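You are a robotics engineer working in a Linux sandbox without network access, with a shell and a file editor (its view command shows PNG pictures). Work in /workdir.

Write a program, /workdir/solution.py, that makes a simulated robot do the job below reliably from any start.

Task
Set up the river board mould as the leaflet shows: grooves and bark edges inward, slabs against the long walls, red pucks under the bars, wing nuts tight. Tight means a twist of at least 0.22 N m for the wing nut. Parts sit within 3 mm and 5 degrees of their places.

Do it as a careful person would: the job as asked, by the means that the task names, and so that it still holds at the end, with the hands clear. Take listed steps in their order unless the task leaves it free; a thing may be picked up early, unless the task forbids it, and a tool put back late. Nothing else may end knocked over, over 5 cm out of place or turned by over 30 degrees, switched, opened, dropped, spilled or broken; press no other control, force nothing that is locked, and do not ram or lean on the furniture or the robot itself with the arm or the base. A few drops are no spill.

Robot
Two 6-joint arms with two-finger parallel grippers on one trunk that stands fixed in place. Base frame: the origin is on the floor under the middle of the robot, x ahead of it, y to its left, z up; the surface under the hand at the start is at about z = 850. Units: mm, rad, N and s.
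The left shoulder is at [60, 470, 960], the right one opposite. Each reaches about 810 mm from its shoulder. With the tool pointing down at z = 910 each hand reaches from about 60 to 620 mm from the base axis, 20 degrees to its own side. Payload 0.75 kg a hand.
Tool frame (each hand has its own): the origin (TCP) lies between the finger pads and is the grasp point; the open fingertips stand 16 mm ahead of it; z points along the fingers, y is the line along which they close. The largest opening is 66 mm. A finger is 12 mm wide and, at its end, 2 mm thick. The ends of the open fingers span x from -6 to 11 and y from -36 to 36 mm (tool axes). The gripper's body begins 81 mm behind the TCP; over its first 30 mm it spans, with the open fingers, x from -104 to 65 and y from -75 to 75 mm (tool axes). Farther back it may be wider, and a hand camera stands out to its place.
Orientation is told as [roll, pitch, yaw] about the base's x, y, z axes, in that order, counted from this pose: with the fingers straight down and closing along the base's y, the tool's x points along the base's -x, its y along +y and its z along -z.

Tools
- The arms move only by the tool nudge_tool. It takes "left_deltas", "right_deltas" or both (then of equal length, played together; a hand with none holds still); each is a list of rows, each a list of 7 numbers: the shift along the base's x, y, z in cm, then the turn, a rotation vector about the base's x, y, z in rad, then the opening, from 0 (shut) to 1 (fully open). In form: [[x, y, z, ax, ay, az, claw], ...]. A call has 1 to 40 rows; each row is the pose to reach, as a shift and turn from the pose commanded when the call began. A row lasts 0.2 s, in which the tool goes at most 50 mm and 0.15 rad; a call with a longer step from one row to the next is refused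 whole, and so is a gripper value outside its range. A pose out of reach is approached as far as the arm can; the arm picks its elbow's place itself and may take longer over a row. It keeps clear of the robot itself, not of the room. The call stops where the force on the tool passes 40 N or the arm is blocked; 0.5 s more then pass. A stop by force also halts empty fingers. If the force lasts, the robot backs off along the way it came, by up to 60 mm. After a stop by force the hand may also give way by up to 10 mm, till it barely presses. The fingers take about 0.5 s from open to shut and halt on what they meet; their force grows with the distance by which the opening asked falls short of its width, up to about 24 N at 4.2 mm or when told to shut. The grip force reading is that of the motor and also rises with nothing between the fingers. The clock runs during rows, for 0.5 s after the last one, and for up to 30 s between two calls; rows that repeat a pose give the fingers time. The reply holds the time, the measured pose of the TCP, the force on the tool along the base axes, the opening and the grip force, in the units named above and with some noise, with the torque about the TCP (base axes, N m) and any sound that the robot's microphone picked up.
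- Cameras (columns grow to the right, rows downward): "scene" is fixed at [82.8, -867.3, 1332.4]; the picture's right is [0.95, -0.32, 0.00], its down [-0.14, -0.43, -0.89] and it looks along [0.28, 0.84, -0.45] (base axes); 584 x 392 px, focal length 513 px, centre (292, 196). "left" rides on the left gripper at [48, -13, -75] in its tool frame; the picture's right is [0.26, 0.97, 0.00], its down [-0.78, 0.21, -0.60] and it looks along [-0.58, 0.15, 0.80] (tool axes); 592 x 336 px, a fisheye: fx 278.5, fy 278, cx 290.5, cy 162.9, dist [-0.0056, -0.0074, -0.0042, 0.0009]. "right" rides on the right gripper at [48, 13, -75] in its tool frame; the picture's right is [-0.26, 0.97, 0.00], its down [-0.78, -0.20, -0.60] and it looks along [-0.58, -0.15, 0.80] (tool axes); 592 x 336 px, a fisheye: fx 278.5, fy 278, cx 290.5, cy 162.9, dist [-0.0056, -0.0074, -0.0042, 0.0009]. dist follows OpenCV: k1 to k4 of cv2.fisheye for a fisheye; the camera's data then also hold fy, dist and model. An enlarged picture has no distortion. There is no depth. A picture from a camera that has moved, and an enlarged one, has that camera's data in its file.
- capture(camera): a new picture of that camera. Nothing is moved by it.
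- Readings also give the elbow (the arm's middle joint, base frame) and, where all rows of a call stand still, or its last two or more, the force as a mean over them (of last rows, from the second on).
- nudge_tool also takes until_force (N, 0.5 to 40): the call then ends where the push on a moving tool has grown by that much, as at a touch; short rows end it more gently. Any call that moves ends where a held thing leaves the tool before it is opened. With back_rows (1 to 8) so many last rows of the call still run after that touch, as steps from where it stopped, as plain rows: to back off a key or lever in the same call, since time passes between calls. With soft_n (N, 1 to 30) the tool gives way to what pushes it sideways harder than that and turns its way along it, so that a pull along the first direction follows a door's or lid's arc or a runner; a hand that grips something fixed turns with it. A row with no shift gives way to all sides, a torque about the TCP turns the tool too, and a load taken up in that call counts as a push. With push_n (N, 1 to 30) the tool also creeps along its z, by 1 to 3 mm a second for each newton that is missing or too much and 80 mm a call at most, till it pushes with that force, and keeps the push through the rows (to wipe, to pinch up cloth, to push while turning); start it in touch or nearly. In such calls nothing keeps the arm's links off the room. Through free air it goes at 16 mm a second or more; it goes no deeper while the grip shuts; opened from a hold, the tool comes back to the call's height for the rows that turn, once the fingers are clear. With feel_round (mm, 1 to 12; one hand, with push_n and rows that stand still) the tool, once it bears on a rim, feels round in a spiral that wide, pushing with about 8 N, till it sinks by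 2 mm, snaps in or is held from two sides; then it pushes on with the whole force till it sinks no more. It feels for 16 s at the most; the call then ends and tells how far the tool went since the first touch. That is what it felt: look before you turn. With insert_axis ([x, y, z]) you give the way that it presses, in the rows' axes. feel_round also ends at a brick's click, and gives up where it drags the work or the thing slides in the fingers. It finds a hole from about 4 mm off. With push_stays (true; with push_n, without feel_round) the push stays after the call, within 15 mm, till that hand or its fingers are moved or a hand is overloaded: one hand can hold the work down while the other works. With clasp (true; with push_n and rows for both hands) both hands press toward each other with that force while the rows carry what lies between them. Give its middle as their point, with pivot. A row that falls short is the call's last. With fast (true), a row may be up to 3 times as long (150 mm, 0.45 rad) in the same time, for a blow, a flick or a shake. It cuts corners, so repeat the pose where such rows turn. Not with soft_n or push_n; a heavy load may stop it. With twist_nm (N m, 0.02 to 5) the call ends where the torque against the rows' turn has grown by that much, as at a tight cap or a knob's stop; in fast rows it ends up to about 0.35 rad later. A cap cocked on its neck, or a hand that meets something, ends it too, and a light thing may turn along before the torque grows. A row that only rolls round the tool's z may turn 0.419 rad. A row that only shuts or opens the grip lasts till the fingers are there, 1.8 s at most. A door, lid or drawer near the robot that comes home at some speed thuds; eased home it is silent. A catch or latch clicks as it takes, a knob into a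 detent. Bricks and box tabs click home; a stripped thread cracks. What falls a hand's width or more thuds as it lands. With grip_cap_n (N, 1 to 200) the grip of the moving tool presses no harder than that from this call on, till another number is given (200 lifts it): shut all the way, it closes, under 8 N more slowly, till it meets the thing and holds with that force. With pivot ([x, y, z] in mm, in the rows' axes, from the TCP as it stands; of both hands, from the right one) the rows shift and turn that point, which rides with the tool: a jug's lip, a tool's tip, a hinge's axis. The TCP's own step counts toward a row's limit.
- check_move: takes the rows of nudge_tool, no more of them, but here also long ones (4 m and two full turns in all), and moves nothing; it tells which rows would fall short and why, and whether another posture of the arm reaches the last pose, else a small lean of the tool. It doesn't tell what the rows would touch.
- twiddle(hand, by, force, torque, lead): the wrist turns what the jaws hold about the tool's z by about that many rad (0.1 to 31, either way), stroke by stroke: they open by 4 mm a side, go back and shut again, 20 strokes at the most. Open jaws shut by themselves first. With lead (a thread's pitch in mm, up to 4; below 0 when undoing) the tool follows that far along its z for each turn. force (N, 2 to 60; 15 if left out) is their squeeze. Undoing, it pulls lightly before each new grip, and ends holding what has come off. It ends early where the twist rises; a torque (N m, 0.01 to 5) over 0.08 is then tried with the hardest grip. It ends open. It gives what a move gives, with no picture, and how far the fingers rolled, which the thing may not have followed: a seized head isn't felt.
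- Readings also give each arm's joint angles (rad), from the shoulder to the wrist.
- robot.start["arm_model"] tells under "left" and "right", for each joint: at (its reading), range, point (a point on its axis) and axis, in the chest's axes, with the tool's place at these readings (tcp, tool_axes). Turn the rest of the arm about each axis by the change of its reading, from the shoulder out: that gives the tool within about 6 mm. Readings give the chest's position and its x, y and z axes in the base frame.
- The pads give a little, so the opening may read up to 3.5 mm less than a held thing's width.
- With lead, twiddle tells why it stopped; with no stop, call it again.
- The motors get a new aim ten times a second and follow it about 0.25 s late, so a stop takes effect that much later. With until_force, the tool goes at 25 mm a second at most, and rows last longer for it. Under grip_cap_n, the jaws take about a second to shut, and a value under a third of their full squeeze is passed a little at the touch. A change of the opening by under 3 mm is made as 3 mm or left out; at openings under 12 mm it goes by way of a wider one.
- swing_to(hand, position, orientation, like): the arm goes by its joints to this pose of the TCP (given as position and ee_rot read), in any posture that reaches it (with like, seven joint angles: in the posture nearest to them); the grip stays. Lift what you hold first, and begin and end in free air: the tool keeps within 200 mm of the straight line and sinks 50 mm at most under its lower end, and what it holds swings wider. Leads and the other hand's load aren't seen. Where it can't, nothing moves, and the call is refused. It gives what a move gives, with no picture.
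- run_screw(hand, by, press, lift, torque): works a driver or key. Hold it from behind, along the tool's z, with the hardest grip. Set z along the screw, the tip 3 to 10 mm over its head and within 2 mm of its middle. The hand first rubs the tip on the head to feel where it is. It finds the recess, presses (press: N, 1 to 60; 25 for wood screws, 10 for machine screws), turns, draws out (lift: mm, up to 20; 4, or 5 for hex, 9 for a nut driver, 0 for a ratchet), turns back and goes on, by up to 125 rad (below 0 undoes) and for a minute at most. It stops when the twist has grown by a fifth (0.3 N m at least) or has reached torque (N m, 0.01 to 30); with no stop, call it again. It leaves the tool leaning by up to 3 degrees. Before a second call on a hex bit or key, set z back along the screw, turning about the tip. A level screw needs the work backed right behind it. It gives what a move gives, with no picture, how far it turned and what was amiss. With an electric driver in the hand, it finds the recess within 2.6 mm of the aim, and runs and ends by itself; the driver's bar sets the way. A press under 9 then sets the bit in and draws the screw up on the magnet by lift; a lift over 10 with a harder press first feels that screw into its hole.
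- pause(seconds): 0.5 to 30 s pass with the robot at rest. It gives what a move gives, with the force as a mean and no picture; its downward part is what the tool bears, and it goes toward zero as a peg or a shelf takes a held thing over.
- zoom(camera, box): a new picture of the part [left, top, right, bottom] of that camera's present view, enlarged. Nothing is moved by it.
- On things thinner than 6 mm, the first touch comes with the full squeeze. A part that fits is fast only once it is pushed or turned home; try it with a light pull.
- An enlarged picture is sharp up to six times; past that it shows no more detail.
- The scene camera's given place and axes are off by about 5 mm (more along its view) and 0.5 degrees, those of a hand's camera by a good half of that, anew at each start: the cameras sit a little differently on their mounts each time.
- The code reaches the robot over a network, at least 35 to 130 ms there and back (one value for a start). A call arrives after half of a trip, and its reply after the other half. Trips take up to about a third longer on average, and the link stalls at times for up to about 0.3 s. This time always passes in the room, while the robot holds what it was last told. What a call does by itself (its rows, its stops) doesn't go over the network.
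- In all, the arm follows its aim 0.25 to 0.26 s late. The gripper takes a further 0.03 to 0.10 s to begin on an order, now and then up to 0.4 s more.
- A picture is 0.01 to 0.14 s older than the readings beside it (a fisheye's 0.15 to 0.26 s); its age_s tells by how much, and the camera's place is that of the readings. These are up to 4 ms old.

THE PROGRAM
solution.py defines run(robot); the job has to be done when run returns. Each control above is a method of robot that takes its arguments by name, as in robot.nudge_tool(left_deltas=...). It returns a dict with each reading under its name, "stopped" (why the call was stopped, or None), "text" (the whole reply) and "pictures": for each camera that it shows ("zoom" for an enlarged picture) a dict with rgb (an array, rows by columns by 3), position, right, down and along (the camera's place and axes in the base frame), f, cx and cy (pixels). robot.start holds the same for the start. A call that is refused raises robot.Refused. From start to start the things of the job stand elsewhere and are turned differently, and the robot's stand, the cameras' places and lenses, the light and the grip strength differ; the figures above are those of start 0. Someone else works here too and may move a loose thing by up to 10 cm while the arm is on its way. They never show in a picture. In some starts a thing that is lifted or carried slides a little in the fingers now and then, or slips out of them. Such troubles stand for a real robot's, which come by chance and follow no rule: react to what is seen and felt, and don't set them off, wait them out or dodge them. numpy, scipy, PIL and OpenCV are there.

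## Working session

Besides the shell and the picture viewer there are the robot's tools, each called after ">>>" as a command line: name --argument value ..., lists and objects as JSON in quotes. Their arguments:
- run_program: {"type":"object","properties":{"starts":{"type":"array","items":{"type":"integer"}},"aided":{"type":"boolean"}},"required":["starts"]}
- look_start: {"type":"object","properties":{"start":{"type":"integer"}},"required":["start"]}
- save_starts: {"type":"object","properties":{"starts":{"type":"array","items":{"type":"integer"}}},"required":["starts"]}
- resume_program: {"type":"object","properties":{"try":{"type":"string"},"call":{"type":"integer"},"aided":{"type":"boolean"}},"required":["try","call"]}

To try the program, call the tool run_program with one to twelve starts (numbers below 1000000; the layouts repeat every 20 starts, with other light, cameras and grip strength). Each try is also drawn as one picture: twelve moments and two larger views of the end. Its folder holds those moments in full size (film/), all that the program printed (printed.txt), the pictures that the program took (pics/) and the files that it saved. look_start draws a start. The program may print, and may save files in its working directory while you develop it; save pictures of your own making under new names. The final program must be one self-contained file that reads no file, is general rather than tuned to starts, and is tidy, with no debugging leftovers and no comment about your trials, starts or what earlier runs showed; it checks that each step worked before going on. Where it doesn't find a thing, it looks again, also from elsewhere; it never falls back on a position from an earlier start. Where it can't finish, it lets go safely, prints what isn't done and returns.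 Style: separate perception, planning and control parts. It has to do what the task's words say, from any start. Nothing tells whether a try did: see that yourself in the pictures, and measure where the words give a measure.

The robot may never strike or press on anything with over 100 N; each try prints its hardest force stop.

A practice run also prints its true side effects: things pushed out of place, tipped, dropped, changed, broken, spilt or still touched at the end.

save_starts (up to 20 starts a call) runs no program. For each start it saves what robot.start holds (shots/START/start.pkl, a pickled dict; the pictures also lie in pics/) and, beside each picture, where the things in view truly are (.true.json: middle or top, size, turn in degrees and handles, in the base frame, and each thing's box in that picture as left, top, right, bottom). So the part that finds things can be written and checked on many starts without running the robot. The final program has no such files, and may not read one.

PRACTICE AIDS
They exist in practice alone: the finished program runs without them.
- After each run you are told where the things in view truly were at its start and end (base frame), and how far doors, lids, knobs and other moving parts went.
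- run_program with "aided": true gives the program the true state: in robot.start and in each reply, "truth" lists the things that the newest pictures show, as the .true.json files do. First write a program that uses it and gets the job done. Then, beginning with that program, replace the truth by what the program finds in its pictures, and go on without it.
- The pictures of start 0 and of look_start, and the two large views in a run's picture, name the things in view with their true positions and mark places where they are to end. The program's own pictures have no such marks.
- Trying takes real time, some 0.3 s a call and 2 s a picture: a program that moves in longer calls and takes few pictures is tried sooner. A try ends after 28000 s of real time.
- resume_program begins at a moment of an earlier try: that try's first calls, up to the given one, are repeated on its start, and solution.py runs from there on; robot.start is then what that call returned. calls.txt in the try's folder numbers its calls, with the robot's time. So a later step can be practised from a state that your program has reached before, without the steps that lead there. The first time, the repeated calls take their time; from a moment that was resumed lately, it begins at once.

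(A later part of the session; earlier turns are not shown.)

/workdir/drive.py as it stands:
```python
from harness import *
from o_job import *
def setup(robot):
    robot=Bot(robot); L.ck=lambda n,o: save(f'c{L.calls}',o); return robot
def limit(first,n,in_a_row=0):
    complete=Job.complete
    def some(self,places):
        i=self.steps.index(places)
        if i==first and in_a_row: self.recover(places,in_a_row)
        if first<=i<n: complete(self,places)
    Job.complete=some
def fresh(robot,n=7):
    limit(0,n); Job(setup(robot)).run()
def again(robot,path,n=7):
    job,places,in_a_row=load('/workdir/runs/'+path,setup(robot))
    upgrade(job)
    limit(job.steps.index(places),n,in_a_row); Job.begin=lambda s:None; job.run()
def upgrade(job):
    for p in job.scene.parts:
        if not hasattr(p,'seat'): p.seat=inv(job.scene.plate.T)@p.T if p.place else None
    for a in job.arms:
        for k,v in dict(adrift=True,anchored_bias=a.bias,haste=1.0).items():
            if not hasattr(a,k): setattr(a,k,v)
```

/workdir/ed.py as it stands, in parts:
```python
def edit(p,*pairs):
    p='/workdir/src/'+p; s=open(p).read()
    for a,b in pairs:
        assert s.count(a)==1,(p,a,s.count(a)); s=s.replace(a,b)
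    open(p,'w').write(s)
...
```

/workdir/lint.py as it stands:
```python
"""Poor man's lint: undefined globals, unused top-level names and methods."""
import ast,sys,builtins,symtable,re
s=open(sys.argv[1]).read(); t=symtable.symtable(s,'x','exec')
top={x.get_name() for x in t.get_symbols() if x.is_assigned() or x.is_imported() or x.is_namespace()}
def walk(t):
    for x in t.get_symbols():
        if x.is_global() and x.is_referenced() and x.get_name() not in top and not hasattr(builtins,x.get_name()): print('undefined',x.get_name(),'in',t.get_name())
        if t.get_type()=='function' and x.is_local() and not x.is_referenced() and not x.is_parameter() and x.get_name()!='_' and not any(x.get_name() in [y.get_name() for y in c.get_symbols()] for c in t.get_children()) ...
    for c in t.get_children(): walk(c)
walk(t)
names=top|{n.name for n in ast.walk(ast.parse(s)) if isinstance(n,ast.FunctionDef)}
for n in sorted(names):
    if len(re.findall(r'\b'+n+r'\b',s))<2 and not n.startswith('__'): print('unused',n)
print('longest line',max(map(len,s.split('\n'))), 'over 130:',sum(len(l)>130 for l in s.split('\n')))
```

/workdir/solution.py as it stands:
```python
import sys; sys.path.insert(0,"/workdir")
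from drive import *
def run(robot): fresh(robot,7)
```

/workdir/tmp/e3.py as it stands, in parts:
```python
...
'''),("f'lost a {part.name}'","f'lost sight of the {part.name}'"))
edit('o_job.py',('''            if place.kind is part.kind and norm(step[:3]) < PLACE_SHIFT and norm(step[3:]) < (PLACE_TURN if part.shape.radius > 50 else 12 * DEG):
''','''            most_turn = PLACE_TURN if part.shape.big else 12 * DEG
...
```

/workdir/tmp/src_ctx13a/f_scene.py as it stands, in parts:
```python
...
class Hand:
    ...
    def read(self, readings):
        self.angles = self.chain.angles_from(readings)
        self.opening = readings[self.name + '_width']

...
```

```bash
cd /workdir; X="learn\|home [1-9]\|CK\|slips\|seek \|      "; for a in "85 990 1016" "90 165 184" ; do set -- $a; echo == $1; W=160 ./lr 043_start$1 $2 $3 "$X" | head -40; done
```

```text
== 85
[990 1831s] fit left [0.76 482.] [-0.04 -0.04 0.14 -0.01 -0. -0.] [plate 0.39, LW 0.97, bar 0.72, nut 0.80]
[990 1831s] saw nut 0.8 [0.01 -0.04 0.18 0.03 -0.1 0.]
[996 1838s] fit left [0.75 441.] [-0.05 -0.01 0.1 -0. -0.02 -0.] [plate 0.45, LW 0.81, bar 0.57, nut 0.80]
[996 1838s] saw nut 0.8 [-0.13 0.01 0.13 0. -0.06 -0.02]
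[1003 1845s] fit left [0.69 543.] [-0.02 0.06 0.09 0.01 0.04 -0.01] [plate 0.35, LW 0.61, bar 0.74, nut 0.37]
[1003 1845s] fit left [0.69 544.] [0.03 0.01 0.08 -0. 0.02 -0.] [plate 0.34, LW 0.57, bar 0.75, nut 0.40]
[1003 1845s] fit left [0.68 543.] [0.11 0.04 0.25 -0.02 0.09 -0.] [plate 0.33, LW 0.56, bar 0.75, nut 0.37]
[1008 1860s] fit left [0.79 1444.] [0.07 0.03 -0.31 -0.01 0.05 -0.] [plate 0.50, LW 0.94, LW 0.61, bar 0.79, bar 0.79, walnut 0.91, ash 0.96, EW 0.70, EW 0.67, 
[1008 1860s] mould 0.76
[1010 1863s] fit left [0.8 1197.] [-0.01 0.02 -0.01 0.03 0.01 -0.02] [plate 0.44, LW 0.91, LW 0.87, bar 0.93, bar 0.85, walnut 0.72, ash 0.89, EW 0.72, EW 0.60,
[1012 1869s] fit left [0.83 1023.] [0.12 -0.02 0.11 -0.03 -0.05 0.01] [LW 0.98, LW 0.84, bar 0.93, bar 0.88, walnut 0.59, ash 0.92, EW 0.88, nut 0.78]
[1012 1869s] refind [0.62, 0.62, 0.63, 0.78, 0.79, 0.8]
[1012 1869s] found nut [512.72 155.04 944.] 174.20249890412856 [0. 0. 1.]
[1012 1869s] fit left [0.8 1221.] [-0.09 0.02 -0.05 0.03 0.03 -0.01] [plate 0.44, LW 0.93, LW 0.87, bar 0.93, bar 0.91, walnut 0.60, ash 0.88, EW 0.73, EW 0.63,
[1012 1869s] fit left [0.83 1057.] [0.14 -0.01 0.12 -0.03 -0.05 0.01] [LW 0.98, LW 0.84, bar 0.91, bar 0.90, walnut 0.61, ash 0.92, EW 0.82, nut 0.78, nut 0.69]
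[1014 1882s] fit left [0.87 371.] [-0.24 0.54 0.03 0.02 0.01 -0.03] [LW 0.99, bar 0.81, nut 0.77]
[1014 1882s] saw nut 0.77 [0.45 -0.89 0.05 -0. -0. 0.75]
== 90
[171 340s] fit left [0.63 310.] [-0.16 -0.04 0.17 0.01 -0.04 0.01] [EW 0.66]
[171 340s] fit left [0.63 310.] [-0.41 -0.06 0.26 0.05 -0.08 0.02] [EW 0.66]
[171 340s] saw EW 0.66 [0.48 -0.07 -0.04 -0.02 0.07 -0.13]
[171 340s] placed [0.52 1.11 -0.04 -0.07 -0.02 -0.07]
[171 340s] === move EW right place 0.3 [0. 0. 20.] lean 15
[174 351s] fit right [0.77 280.] [0.14 -0.03 0.13 -0.01 -0.03 -0.02] [EW 0.49]
[174 351s] fit right [0.77 282.] [0.43 0.05 0.45 0.01 -0.05 -0.04] [EW 0.49]
[178 359s] fit right [0.84 1244.] [-0.03 -0.09 0.05 -0.29 0.13 -0.02] [plate 0.70, LW 0.92, LW 0.91, bar 0.66, bar 0.69, walnut 0.91, ash 1.00, EW 0.79]
[180 365s] fit right [0.86 1120.] [0.13 0.12 -0.05 -0.06 -0. -0.03] [plate 0.71, LW 0.81, LW 0.90, bar 0.97, walnut 0.92, ash 0.85, EW 0.70]
[180 365s] refind [0.85]
[180 365s] found EW [417.75 -11.87 878.7] 98.94310222546278 [0. 0. 1.]
[180 365s] fit right [0.84 1371.] [-0.06 -0.01 0.11 -0.24 0.11 -0.02] [plate 0.69, LW 0.93, LW 0.92, bar 0.67, bar 0.68, walnut 0.91, ash 1.00, EW 0.76, EW 0.79
[180 365s] fit right [0.87 1255.] [0.11 0.07 -0.02 -0.04 0. -0.03] [plate 0.71, LW 0.81, LW 0.90, bar 0.97, walnut 0.92, ash 0.85, EW 0.71, EW 0.84]
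[180 365s] === move EW right place 0.7 [0. -0. 20.] lean 15
[182 378s] fit right [0.8 321.] [0.19 -0.07 -0.19 -0.03 -0.16 -0.04] [EW 0.73]
[182 378s] saw EW 0.73 [-0.05 0.03 -0.01 -0. 0.02 0.3]
```

```bash
cd /workdir; X="learn\|home [1-9]\|CK\|slips\|seek \| fit "; for a in "91 168 200" "91 410 440" "91 515 550" "95 700 730" "99 244 262" ; do set -- $a; echo == $1; W=140 ./lr 043_start$1 $2 $3 "$X" | head -24; done
```

```text
== 91
[170 327s] saw EW 0.9 [0.04 -2.38 0.05 -0.02 0.01 -0.]
[170 327s] placed [3.88 0.39 0.05 -0. -0.02 0.01]
[170 327s] === move EW right place 0.6 [-25. -0. 20.] lean 15
[173 339s] saw EW 0.59 [-0.53 0.27 -0.17 0.03 0.17 0.01]
[173 339s] home 0 [1.99 -1.74 -9.45] 0.4
[175 342s] home 0 [0.51 -0.12 -0.75] 0.1
[176 344s] shut 19.4 20.0 skew 0.1
[177 346s] STOPPED nudge_tool stopped in row 8 (right hand): the held thing left the tool; the commanded pose is now the measured one
[186 368s] refind [0.67, 0.84]
[186 368s] found EW [427.99 17.51 878.7] 83.49735420864094 [-0. 0. 1.]
[186 368s] === move EW right place 1.0 [-25. 0. 20.] lean 15
[189 381s] saw EW 0.85 [0.2 -0.58 -0.04 0. 0.02 -0.06]
[189 381s] home 0 [0.03 -0.43 -13.5] 0.5
[191 385s] home 0 [0.83 -0.72 -0.37] 0.3
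[192 386s] shut 19.4 20.0 skew 0.2
[194 389s] saw EW 0.76 [0.03 0.23 -1.04 -0.48 0.19 -0.31]
[194 389s] release cost 0.18418809582690743
[198 410s] saw EW 0.73 [0.09 0.17 -0.13 -0.03 -0.26 0.09]
[199 410s] mould 0.85
== 91
[410 784s] misses [0. 0. -2.08 0. 0. -2.08]
[411 785s] misses [-0.31 -0.26 -1.51 -0.31 -0.26 -1.51]
[411 785s] misses [-0.31 -0.26 -1.51 -0.31 -0.26 -1.51]
[411 785s] misses [-0.31 -0.26 -1.51 -0.31 -0.26 -1.51]
[412 787s] misses [-0.37 -0.55 -0.65 -0.37 -0.55 -0.65]
[412 787s] misses [-0.37 -0.55 -0.65 -0.37 -0.55 -0.65]
[416 791s] saw puck 0.82 [-1.71 -0.91 0.03 -0. 0. -7.95]
[416 791s] placed [0.89 -0.82 0.03 -0. -0. -7.94]
[416 791s] === move puck right stop 5.6 [0. -0. 7.] lean 15
[425 822s] refind [0.83]
[425 822s] found puck [584.71 -313.05 862.] -0.10695861832944549 [0. -0. 1.]
[425 822s] === move puck right stop 5.6 [0. 0. 7.] lean 15
[428 834s] saw puck 0.74 [-0.23 -0.5 0.01 0. 0. 2.69]
[428 834s] home 0 [-1.5 0.43 -10.66] 0.7
[430 838s] home 0 [-0.91 -0.03 -0.26] 0.3
[431 839s] shut 28.3 29.8 skew 2.8
[433 842s] saw puck 0.72 [0.02 -0.03 1. 0.33 -1.11 -0.11]
[433 842s] release cost 0.2314646292805124
[437 868s] saw puck 0.77 [0.14 -0.06 -0.01 -0.33 -0.11 -0.04]
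[439 870s] saw puck 0.7 [0.12 -0.01 -0.07 -0.08 -0.07 0.01]
[439 870s] home 0 [0.76 1.86 3.39 0.76 1.86 3.39] 0.8
[440 871s] misses [0. 0. -4.22 0. 0. -4.22]
== 91
[515 1020s] misses [-0.37 -0.16 1.66 -0.32 -0.53 1.72]
[515 1020s] misses [-0.37 -0.16 1.66 -0.32 -0.53 1.72]
[519 1024s] saw bar 0.96 [1.38 -0.35 -0.3 0.01 -0.03 -0.01]
[519 1024s] placed [1.84 1.34 -0.31 0.03 0.02 0.1]
[519 1024s] === move bar left place 1.0 [-15. 0. 8.] lean 25
[523 1044s] saw bar 0.96 [-0.13 0.11 0. 0. -0. 0.09]
[523 1044s] home 0 [1.22 -0.68 -4.54] 0.5
[524 1046s] home 0 [-0.37 2.26 -4.14] 0.4
[526 1049s] shut 27.6 27.6 skew 0.3
[528 1051s] saw bar 0.96 [-0.23 -0.2 0.03 0.05 -0.01 0.17]
[528 1051s] release cost 0.38251000009073544
[529 1054s] STOPPED nudge_tool stopped in row 6 (left hand): the held thing left the tool; the commanded pose is now the measured one
[537 1072s] mould 0.73
[541 1082s] refind [0.37, 0.87]
[541 1082s] found bar [448.06 67.28 919.] 5.692882890338008 [0. 0. 1.]
[541 1082s] === move bar left place 0.5 [-0. -0. 8.] lean 20
[544 1098s] saw bar 0.9 [0.52 -0.13 -0.04 0. -0. 0.03]
[544 1098s] home 0 [2.97 0.66 -9.87] 0.3
[546 1102s] home 0 [-1.24 0.61 -2.44] 0.3
[547 1103s] shut 27.6 27.6 skew 0.3
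[549 1106s] saw bar 0.98 [-0.38 0.02 -0.14 0.08 -0.13 -0.2]
[549 1106s] release cost 0.25157413022924136
== 95
[700 1293s] saw nut 0.81 [0.12 -0.03 -0.03 0. -0. -0.37]
[702 1303s] stroke False False 3.14 0.95
[703 1303s] saw nut 0.8 [0.01 0.03 -0.06 0. -0. 2.11]
[703 1303s] home 0 [0.48 -0.78 -3.12] 2.8
[706 1315s] stroke False False 3.18 0.27
[707 1315s] saw nut 0.76 [-0.12 -0.03 -0.08 0. 0. 0.32]
[708 1320s] STOPPED nudge_tool stopped in row 20 (left hand): the torque grew by the amount asked; the commanded pose is now the measured on
[709 1321s] pull 1.01 0.04
[710 1322s] pull 1.085 0.13
[711 1323s] STOPPED nudge_tool stopped in row 1 (left hand): the held thing left the tool; the commanded pose is now the measured one
[716 1334s] mould 0.77
[718 1339s] saw nut 0.77 [0.55 -0.23 -0.15 0.01 -0.03 39.76]
[720 1351s] STOPPED nudge_tool stopped in row 9 (left hand): the torque grew by the amount asked; the commanded pose is now the measured one
[721 1352s] pull -1.827 0.54
[722 1353s] pull -1.759 0.53
[723 1355s] pull -1.699 0.71
[724 1357s] stroke True True 0.25 0.02
[726 1359s] saw nut 0.8 [0. -0.18 -0.1 0. 0. 4.14]
[726 1359s] === move nut right place 1.6 [0. -0. 6.5] lean 20
[730 1372s] saw nut 0.68 [0.36 0.14 0.01 -0. -0. 0.05]
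[730 1372s] home 0 [2.02 2. -8.95] 0.3
== 99
[244 467s] home 0 [0.24 0.39 -0.62] 0.3
[245 470s] slide 31.31909964141471 24.0
[254 486s] mould 0.74
[258 495s] refind [0.8, 0.91]
[258 495s] found walnut [374.31 -17.67 878.98] -95.89545680755403 [0. -0. 1.]
[258 495s] === move ash left place 5.7 [-13.9 -1.25 17.] lean 30
[261 510s] saw ash 0.8 [0.19 -0.05 -0.01 0. 0. -0.02]
[261 510s] home 0 [1.43 0.18 -5.75] 0.4
[262 513s] home 0 [-0.88 0.81 -2.12] 0.2
```

```bash
cd /workdir; cat build.py; python3 build.py; python3 lint.py solution.py | grep -v "unused local"; sed -n 1,40p solution.py; grep -n -i "trace\|snapshot\|record(\|checkpoint\|devlog\|open(\|pickle\|truth\|trial\|debug\|TODO\|layout" solution.py
```

```text
"""Concatenates src/ into one file without the development lines."""
import glob,re,sys,ast
HEAD=open('/workdir/src/header.txt').read()
out=[]
for f in sorted(glob.glob('/workdir/src/[a-z]_*.py')):
    keep=[]
    for l in open(f).read().split('\n'):
        if re.match(r'from [a-z]_\w+ import \*|from devlog',l) or re.match(r'\s*(trace|snapshot|record|checkpoint)\(',l) or l.endswith('# dev'): continue
        keep.append(l)
    out.append('\n'.join(keep).strip('\n'))
s=HEAD+'\n\n\n'.join(out)+'\n'
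s=re.sub(r'\n{4,}','\n\n\n',s)
ast.parse(s)
open(sys.argv[1] if len(sys.argv)>1 else '/workdir/solution.py','w').write(s)
print(len(s.split('\n')),'lines')
3024 lines
longest line 130 over 130: 0
"""Sets up the river board mould as its leaflet shows.

Perception fits the edges of known shapes to the hand cameras' pictures, and keeps the poses of all
parts and the errors of both arms in one Kalman filter. Planning picks hands, grasps, stopovers and
routes over a height map. Control leads the soft arms there, and checks each step by sight and feel.
"""
import contextlib
import functools
import itertools

import cv2
import numpy as np
from scipy.linalg import block_diag
from scipy.spatial import ConvexHull
from scipy.spatial.transform import Rotation

# ======================================================================================
# Geometry: poses are 4 x 4 matrices, lengths are mm, angles are rad
# ======================================================================================

EX, EY, EZ = np.eye(3)
TOOL_DOWN = np.diag([-1.0, 1.0, -1.0])
DEG = np.pi / 180


def norm(v):
    return float(np.linalg.norm(v))


def unit(v):
    v = np.asarray(v, float)
    return v / np.maximum(np.linalg.norm(v, axis=-1, keepdims=True), 1e-12)


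def wrap(angle, period=2 * np.pi):
    return (angle + period / 2) % period - period / 2


def rot(vector):
    return Rotation.from_rotvec(np.array(vector, float)).as_matrix()
```

```bash
cd /workdir; cat src/d_vision.py src/e_arm.py
```

```text
from c_parts import *
# ======================================================================================
# Perception 1: fitting shapes to the edges in pictures
# ======================================================================================


GAMMA = 2.0


class Frame:
    """Something with a pose that a fit may change: a camera or a body."""

    def __init__(self, T):
        self.T = np.array(T, float)


class Body(Frame):
    def __init__(self, name, shape, T, margin=-0.3):
        super().__init__(T)
        self.name, self.shape, self.margin = name, shape, margin

    @property
    def at(self):
        return self.T[:3, 3]


class View:
    """An undistorted picture. Its screens are the robot's own bodies that may stand in the way."""

    def __init__(self, picture, camera, screens=()):
        self.camera, self.screens = camera, list(screens)
        self.image = cv2.GaussianBlur(picture['rgb'].astype(np.float32), (0, 0), 0.7)
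        self.focal, self.centre = picture['f'], np.array([picture['cx'], picture['cy']]) - 0.5
        self.size = np.array(self.image.shape[1::-1])

    @property
    def eye(self):
        return self.camera.T[:3, 3]

    def project(self, points):
        """Pixels and depths of points in the base frame."""
        local = (points - self.eye) @ self.camera.T[:3, :3]
        return local[..., :2] / np.maximum(local[..., 2:], 1e-3) * self.focal + self.centre, local[..., 2]

    def shows(self, points, border=3):
        pixels, depth = self.project(points)
        return (depth > 15) & ((pixels > border) & (pixels < self.size - 1 - border)).all(-1)

    def hidden(self, points, bodies=()):
        hidden = np.zeros(len(points), bool)
        for body in [*bodies, *self.screens]:
            back = inv(body.T)
            eye, local = apply(back, self.eye), apply(back, points)
            for solid in body.shape.solids:
                hidden |= solid.hides(eye, local, body.margin)
        return hidden

    def colours(self, pixels):
        pixels = np.asarray(pixels, np.float32)
        return cv2.remap(self.image, pixels[..., 0], pixels[..., 1], cv2.INTER_LINEAR,
                         borderMode=cv2.BORDER_REPLICATE)


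def ramp(value, low, high, least=0.0):
    return np.clip((value - low) / (high - low), least, 1)


def warmth(rgb):
    """About 0 for grey and white things and 0.2 or more for the wooden board."""
    return (rgb[..., 0] - rgb[..., 2]) / (rgb[..., 0] + rgb[..., 2] + 20)


def redness(rgb):
    return (rgb[..., 0] - rgb[..., 1]) / (rgb[..., 0] + rgb[..., 1] + 20)


def plausibility(looks, outline, inside, outside):
    """How well the colours on the two sides of each candidate edge suit the material."""
    rise = functools.partial(ramp, least=0.15)
    contrast = np.log((inside.mean(-1) + 8) / (outside.mean(-1) + 8))
    grey = rise(-warmth(inside), -0.22, -0.12)
    rules = {DARK: np.where(outline, rise(-contrast, -0.1, 0.3), 0.15) * grey,
             WHITE: grey * rise(inside.mean(-1), 35, 70),
             METAL: np.maximum(grey, 0.5),
             RED: rise(redness(inside), 0.15, 0.3) * np.where(outline, rise(-redness(outside), -0.4, -0.2), 0.4),
             HOLE: grey * rise(contrast, -0.3, 0.1)}
    result = np.ones(inside.shape[:-1])
    for look, value in rules.items():
        result = np.where(looks == look, value, result)
    return result


class Edges:
    """The visible edge samples of some bodies in one view, and the picture's edges near them."""

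    CANDIDATES = 5

    def __init__(self, view, bodies, others=(), gap=5.0):
        self.view, self.bodies = view, list(bodies)
        rows = [self._facing(view, body, index, gap) for index, body in enumerate(self.bodies)]
        rows = np.vstack([np.zeros((0, 13)), *rows])
        world = self._world(rows[:, 0].astype(int), rows[:, 1:4])
        rows = rows[~view.hidden(world, {*self.bodies, *others})] if len(rows) else rows
        self.owner, self.local = rows[:, 0].astype(int), rows[:, 1:4]
        self.pixels, self.normals = rows[:, 4:6], rows[:, 6:8]
        self.looks, self.outline, self.tangents = rows[:, 8], rows[:, 9] > 0.5, rows[:, 10:]

    @staticmethod
    def _facing(view, body, index, gap):
        seen = body.shape.seen_from(apply(inv(body.T), view.eye), body.T[2, :3])
        seen = seen[view.shows(apply(body.T, seen[:, :3]))]
        pixels, ahead, out = (view.project(apply(body.T, seen[:, :3] + 0.1 * step))[0]
                              for step in (0, seen[:, 3:6], seen[:, 6:9]))
        normals = unit((ahead - pixels)[:, ::-1] * [1, -1])
        normals *= np.where((normals * (out - pixels)).sum(1) < 0, -1, 1)[:, None]
        cells = np.c_[np.round(pixels / gap), np.round(normals * 1.3)]
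        keep = np.sort(np.unique(cells, axis=0, return_index=True)[1])
        return np.c_[np.full(len(seen), index), seen[:, :3], pixels, normals, seen[:, 9:], seen[:, 3:6]][keep]

    def _world(self, owner, local):
        poses = np.array([body.T for body in self.bodies]).reshape(-1, 4, 4)[owner]
        return np.einsum('nij,nj->ni', poses[:, :3, :3], local) + poses[:, :3, 3]

    def __len__(self):
        return len(self.owner)

    @property
    def points(self):
        return self._world(self.owner, self.local)

    def search(self, reach):
        """Find the candidate edges within reach pixels along each sample's normal."""
        offsets = np.arange(-int(reach) - 3, int(reach) + 4)
        along = self.normals[:, ::-1] * [1, -1]
        lines = self.pixels[:, None] + offsets[:, None] * self.normals[:, None]
        strips = np.array([self.view.colours(lines + side * along[:, None]) for side in (-2, 0, 2)])
        colours = strips.mean(0)
        light = colours ** GAMMA
        across = np.linalg.norm(light[:, 2:] - light[:, :-2], axis=-1)
        low, mid, high = across[:, 1:-3], across[:, 2:-2], across[:, 3:-1]
        step = np.linalg.norm(np.sqrt(colours[:, 4:-2] + 10) - np.sqrt(colours[:, 2:-4] + 10), axis=-1) ** 2
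        slant = np.linalg.norm(np.sqrt(strips[2] + 10) - np.sqrt(strips[0] + 10), axis=-1)[:, 3:-3] ** 2
        strength = step / (step + 0.25) * step / (step + slant + 1e-6) * ((mid >= low) & (mid > high))
        strength *= plausibility(self.looks[:, None], self.outline[:, None], colours[:, :-6], colours[:, 6:])
        place = offsets[3:-3] + 0.5 * (low - high) / np.minimum(low - 2 * mid + high, -1e-6)
        best = np.argsort(-strength, 1)[:, :self.CANDIDATES]
        self.strength = np.take_along_axis(strength, best, 1)
        self.found = np.where(self.strength > 0, np.take_along_axis(place, best, 1), 0)

    def linearised(self, frames):
        """Each sample's present offset along its normal, and its rates against the frames' steps."""
        view, points = self.view, self.points
        pixels, depth = view.project(points)
        flat = (pixels - view.centre) / view.focal
        push = np.c_[self.normals, -(self.normals * flat).sum(1)] @ view.camera.T[:3, :3].T
        push *= (view.focal / depth)[:, None]
        rates = np.zeros((len(self), 6 * len(frames)))
        for i, frame in enumerate(frames):
            if frame is view.camera:
                sign = -np.ones(len(self))
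            elif frame in self.bodies:
                sign = self.owner == self.bodies.index(frame)
            else:
                continue
            rates[:, 6 * i:6 * i + 6] = np.c_[push, np.cross(points - frame.T[:3, 3], push)] * sign[:, None]
        return ((pixels - self.pixels) * self.normals).sum(1), rates

    def matched(self, offsets, width):
        """The best candidate's distance from each sample, and its weight."""
        misses = self.found - offsets[:, None]
        weights = self.strength / (1 + (misses / width) ** 2) ** 2
        best = weights.argmax(1)[:, None]
        return np.take_along_axis(misses, best, 1)[:, 0], np.take_along_axis(weights, best, 1)[:, 0]


def spread(shift, turn):
    """A covariance of steps, from the standard deviations of shift (mm) and turn (degrees)."""
    return np.diag(np.r_[np.broadcast_to(shift, 3), np.broadcast_to(turn, 3) * DEG] ** 2)


def lever(origin, new_origin):
    """Takes a step that is told about one origin to the same step told about another."""
    matrix = np.eye(6)
    matrix[:3, 3:] = np.cross(np.eye(3), np.asarray(new_origin) - origin).T
    return matrix


def own_axes(T):
    """Takes a step that is told in the axes of T to the same step in base axes."""
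    return block_diag(T[:3, :3], T[:3, :3])


class Fit:
    """Moves the free frames, within their joint covariance, until the bodies' edges lie on the
    edges in the views. The other bodies only hide things."""

    def __init__(self, views, bodies, frames, covariance, others=(), gap=5.0):
        self.views, self.bodies, self.others, self.gap = views, list(bodies), list(others), gap
        self.frames, self.covariance = list(frames), covariance
        self.priors = [frame.T.copy() for frame in self.frames]
        self.information = self.stiffness = np.linalg.inv(covariance)
        self.edges = []

    def _sample(self, reach=None):
        self.edges = [e for e in (Edges(v, self.bodies, self.others, self.gap) for v in self.views) if len(e)]
        for edges in self.edges:
            rates = edges.linearised(self.frames)[1]
            expected = np.sqrt(np.einsum('ij,jk,ik->i', rates, self.covariance, rates))
            edges.search(reach or np.clip(2.5 * np.percentile(expected, 80), 6, 70))

    def strayed(self):
        return np.concatenate([step_between(T, frame.T) for T, frame in zip(self.priors, self.frames)])

    def _move(self, steps):
        for frame, step in zip(self.frames, steps.reshape(-1, 6)):
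            frame.T = stepped(frame.T, step)

    def hunt(self, tries=700):
        """A wide search by annealed random steps, for starts that are many pixels off."""
        self._sample()
        if not self.edges:
            return self
        rates = np.vstack([e.linearised(self.frames)[1] for e in self.edges])
        found, strength = (np.vstack([getattr(e, name) for e in self.edges]) for name in ('found', 'strength'))
        random = np.random.default_rng(0)
        some = random.permutation(len(rates))[:400]
        rates, found, strength = rates[some], found[some], strength[some]
        grid, strayed = np.arange(-80, 81), self.strayed()
        steps = random.multivariate_normal(-strayed, self.covariance, 2 * tries)
        steps[0] = 0
        scatter = np.median(np.std(steps @ rates.T, 0))
        for width in np.geomspace(max(scatter / 3, 1.6), 1.5, 7):
            table = (strength[..., None] / (1 + ((grid - found[..., None]) / width) ** 2)).max(1)
            table -= table[:, 60:101].mean(1, keepdims=True) * 0.5
            at = np.clip(np.rint(steps @ rates.T).astype(int) + 80, 0, 160)
            cost = np.einsum('ij,jk,ik->i', steps + strayed, self.stiffness, steps + strayed)
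            scores = table[np.arange(len(rates)), at].mean(1) - 0.002 * cost
            elite = steps[np.argsort(-scores)[:tries // 16]]
            jitter = np.linalg.inv(self.stiffness * 2 + rates.T @ rates / len(rates) * (3 / width ** 2))
            steps = np.vstack([elite, np.repeat(elite, 15, 0)
                               + random.multivariate_normal(np.zeros(len(jitter)), jitter, 15 * len(elite))])
        self._move(elite[0])
        return self

    def settle(self, widths=(3.0, 1.5, 1.0)):
        """Robust least squares on the nearest edges."""
        for width in widths:
            self._sample(max(4, 2.5 * width))
            for _ in range(5):
                self.information, pull = self.stiffness.copy(), -self.stiffness @ self.strayed()
                for edges in self.edges:
                    offsets, rates = edges.linearised(self.frames)
                    misses, weights = edges.matched(offsets, width)
                    weights = weights / (2 * width) ** 2
                    self.information += rates.T @ (rates * weights[:, None])
                    pull += rates.T @ (weights * misses)
                self._move(np.linalg.solve(self.information, pull))
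        return self

    def leave_out(self, bodies):
        """Settle again without the edges of some bodies, which then only hide things."""
        self.bodies, self.others = [body for body in self.bodies if body not in bodies], self.others + bodies
        return self.settle()

    def support(self, body=None):
        """The share of the visible samples that found their edge, and their number."""
        hits = [e.matched(e.linearised([])[0], 1.5)[1][[body in (None, e.bodies[i]) for i in e.owner]]
                for e in self.edges]
        hits = np.concatenate(hits) if hits else np.zeros(0)
        return (float(np.minimum(hits / 0.5, 1).mean()) if len(hits) else 0.0), len(hits)
from d_vision import *
# ======================================================================================
# Arm kinematics. Joint angles are told in one convention for both arms: waist, shoulder
# and elbow (positive pitches down), forearm roll, wrist pitch, wrist roll.
# ======================================================================================

JOINTS = [0, 1, 3, 4, 5, 6]
JOINT_AXES = [2, 1, 1, 0, 1, 0]
FLANGE = rot(-EY * np.pi / 2) @ TOOL_DOWN
LEAST_BEND = 0.27


def axis_turns(axis, angles):
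    """Rotation matrices about x, y or z (axis 0, 1 or 2) for an array of angles."""
    R = np.zeros((*np.shape(angles), 3, 3))
    i, j = (axis + 1) % 3, (axis + 2) % 3
    R[..., axis, axis] = 1
    R[..., i, i] = R[..., j, j] = np.cos(angles)
    R[..., j, i] = np.sin(angles)
    R[..., i, j] = -R[..., j, i]
    return R


def pose_from_readings(readings, hand):
    return pose(readings[hand + '_position'],
                Rotation.from_euler('xyz', readings[hand + '_ee_rot']).as_matrix() @ TOOL_DOWN)


def pose_from_picture(picture):
    axes = np.c_[picture['right'], picture['down'], picture['along']]
    return pose(picture['position'], Rotation.from_matrix(axes).as_matrix())


class Chain:
    """An arm as its readings tell it: two links and a spherical wrist."""

    def __init__(self, start, hand):
        model, self.hand = start['arm_model'][hand], hand
        chest = pose(start['chest position'], np.array(start['chest axes']).T)
        points = apply(chest, np.array(model['point'])[JOINTS])
        tool = chest @ pose(model['tcp'], Rotation.from_matrix(np.array(model['tool_axes']).T).as_matrix())
        self.shoulder = points[1]
        self.lengths = [0, norm(points[2] - points[1]), norm(points[4] - points[2]), 0, 0, norm(tool[:3, 3] - points[4])]
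        self.home, self.read_home = self.inverse(tool), np.array(model['at'])[JOINTS]
        axes = np.array(model['axis'])[JOINTS] @ chest[:3, :3].T
        self.signs = np.sign((self.frames(self.home)[2] * axes).sum(1))
        self.limits = np.sort(self.converted(np.array(model['range'])[JOINTS].T), 0)
        self.limits[0, 2], self.limits[0, 4] = LEAST_BEND, 0.2

    def converted(self, read):
        return self.home + self.signs * (read - self.read_home)

    def frames(self, angles):
        """The tool's pose, and each joint's point and axis."""
        R, at, points, axes = np.eye(3), np.broadcast_to(self.shoulder, (*angles.shape[:-1], 3)), [], []
        for i, (axis, length) in enumerate(zip(JOINT_AXES, self.lengths)):
            R = R @ axis_turns(axis, angles[..., i])
            points.append(at)
            axes.append(R[..., axis])
            at = at + R[..., 0] * length
        T = np.tile(np.eye(4), (*angles.shape[:-1], 1, 1))
        T[..., :3, :3], T[..., :3, 3] = R @ FLANGE, at
        return T, np.stack(points, -2), np.stack(axes, -2)

    def forward(self, angles):
        return self.frames(angles)[0]

    def jacobian(self, angles):
        T, points, axes = self.frames(angles)
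        return np.c_[np.cross(axes, T[:3, 3] - points), axes].T

    def wrist(self, T):
        """The wrist's place relative to the shoulder."""
        return T[..., :3, 3] - self.lengths[5] * T[..., :3, 2] - self.shoulder

    def inverse(self, T):
        """Joint angles for tool poses. Out of reach the elbow's bend is negative."""
        upper, fore = self.lengths[1:3]
        wrist = self.wrist(T)
        cosine = ((wrist ** 2).sum(-1) - upper ** 2 - fore ** 2) / (2 * upper * fore)
        bend = np.arccos(np.clip(cosine, -1, 1))
        waist = np.arctan2(wrist[..., 1], wrist[..., 0])
        shoulder = -np.arctan2(wrist[..., 2], np.hypot(wrist[..., 0], wrist[..., 1])) \
            - np.arctan2(fore * np.sin(bend), upper + fore * np.cos(bend))
        R = np.swapaxes(axis_turns(2, waist) @ axis_turns(1, shoulder + bend), -1, -2) @ T[..., :3, :3] @ FLANGE.T
        return np.stack([waist, shoulder, np.where(cosine > 1, 1 - cosine, bend),
                         np.arctan2(R[..., 1, 0], -R[..., 2, 0]), np.arccos(np.clip(R[..., 0, 0], -1, 1)),
                         np.arctan2(R[..., 0, 1], R[..., 0, 2])], -1)

    def span(self, bend):
        """The wrist's distance from the shoulder at a bend of the elbow, as inverse tells it."""
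        upper, fore = self.lengths[1:3]
        return np.sqrt(upper ** 2 + fore ** 2 + 2 * upper * fore * np.where(bend < 0, 1 - bend, np.cos(bend)))

    def angles_from(self, readings):
        """The joint angles that agree best with the joint readings and the tool's pose."""
        angles = self.converted(np.array(readings[self.hand + '_joint angles'])[JOINTS])
        weights = np.repeat([1 / 0.1, 1 / 0.001], 3)
        rates = self.jacobian(angles) * weights[:, None]
        misses = step_between(self.forward(angles), pose_from_readings(readings, self.hand)) * weights
        return angles + np.linalg.solve(rates.T @ rates + np.eye(6) / 0.0007 ** 2, rates.T @ misses)
```

```bash
cd /workdir; python3 - <<'EOF'
import ast,collections
src=open('solution.py').read(); t=ast.parse(src)
loads=collections.Counter(n.id for n in ast.walk(t) if isinstance(n,ast.Name) and isinstance(n.ctx,ast.Load))
attrs=collections.Counter(n.attr for n in ast.walk(t) if isinstance(n,ast.Attribute) and isinstance(n.ctx,ast.Load))
for f in ast.walk(t):
    if isinstance(f,ast.FunctionDef):
        st={n.id for n in ast.walk(f) if isinstance(n,ast.Name) and isinstance(n.ctx,ast.Store)}|{a.arg for a in f.args.args}
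        ld={n.id for n in ast.walk(f) if isinstance(n,ast.Name) and isinstance(n.ctx,ast.Load)}
        if st-ld-{'_','self'}: print(f.name,f.lineno,st-ld-{'_','self'})
        if not loads[f.name] and not attrs[f.name] and not f.name.startswith('__'): print('unused def',f.name)
for n in t.body:
    if isinstance(n,ast.Assign):
        for m in ast.walk(n):
            if isinstance(m,ast.Name) and isinstance(m.ctx,ast.Store) and not loads[m.id]: print('unused const',m.id)
stored={n.attr for n in ast.walk(t) if isinstance(n,ast.Attribute) and isinstance(n.ctx,ast.Store)}
print('attrs never read',[a for a in stored if not attrs[a]])
EOF
sed -n '/^class Job/,$p' solution.py | tail -75
```

```text
attrs never read []

    def recover(self, places, in_a_row):
        """Clear up after a setback, and find what was lost or moved in it."""
        self.worker.jostled(1.5)
        self.unload(in_a_row < 3 and self.scene.plate not in self.lost)
        if self.at_mould and not self.finder.check_mould():
            raise Unfinished('the mould was not found again')
        self.at_mould = False
        self.finder.strays()
        for _ in range(2):
            for part in self.lost:
                if part in self.scene.parts and part is not self.scene.plate:
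                    found = self.finder.refind(part, self.vacant(places))
                    if found:
                        self.adopt(found, self.vacant(places))
            self.lost = self.finder.strays()
        self.lost = []

    def complete(self, places):
        """Do one step of the leaflet."""
        count = in_a_row = 0
        for _ in range(MOST_ACTIONS):
            try:
                if in_a_row:
                    self.recover(places, in_a_row)
                    in_a_row = 0
                elif not self.advance(places):
                    return
            except Unfinished:
                raise
            except Exception as setback:
                self.lost += [setback.part] if isinstance(setback, Lost) else []
                count, in_a_row = count + 1, in_a_row + 1
                if count > MOST_SETBACKS:
                    break
        raise Unfinished(f'the {places[0].kind.name} would not go in place')

    def faults(self):
        """What isn't as the leaflet shows."""
        for place in itertools.chain(*self.steps):
            part = self.occupant(place)
            step = part and misplacement(self.scene.plate.T, part, place)
            if not part or norm(step[:3]) > PLACE_SHIFT or norm(step[3:]) > PLACE_TURN:
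                yield f'{place.kind.name} not in its place'
            elif part.kind is NUT and not part.tight:
                yield 'wing nut not tight'

    def finish(self):
        """Leave the hands empty and clear, after a last look at the mould."""
        self.unload(False)
        for yaw in (0, 80):
            self.finder.look(self.scene.plate.at, 300, yaw)
        for arm in self.arms:
            if not arm.parked:
                self.worker.park(arm)

    def run(self):
        try:
            self.begin()
            for places in self.steps:
                self.complete(places)
        except Exception as reason:
            print('Stopped:', reason)
        for _ in range(3 if self.worker else 0):
            try:
                self.finish()
                break
            except Exception as reason:
                print('While clearing up:', reason)
        faults = sorted(set(self.faults()))
        print(f'Not done: {"; ".join(faults)}.' if faults else 'The mould is set up.')


def run(robot):
    Job(robot).run()
```

```bash
cd /workdir; python3 - <<'EOF'
import sys; sys.path.insert(0,'/workdir')
from ed import *
edit('o_job.py',('''                self.lost += [setback.part] if isinstance(setback, Lost) else []
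''','''                print(f'Setback with the {places[0].kind.name}: {setback}')
                self.lost += [setback.part] if isinstance(setback, Lost) else []
'''))
EOF
python3 build.py; python3 -c "import ast;ast.parse(open('solution.py').read())"; cp solution.py tmp/built_044.py; rm -rf tmp/src_ctx13b; cp -r src tmp/src_ctx13b
```

```text
3025 lines
```

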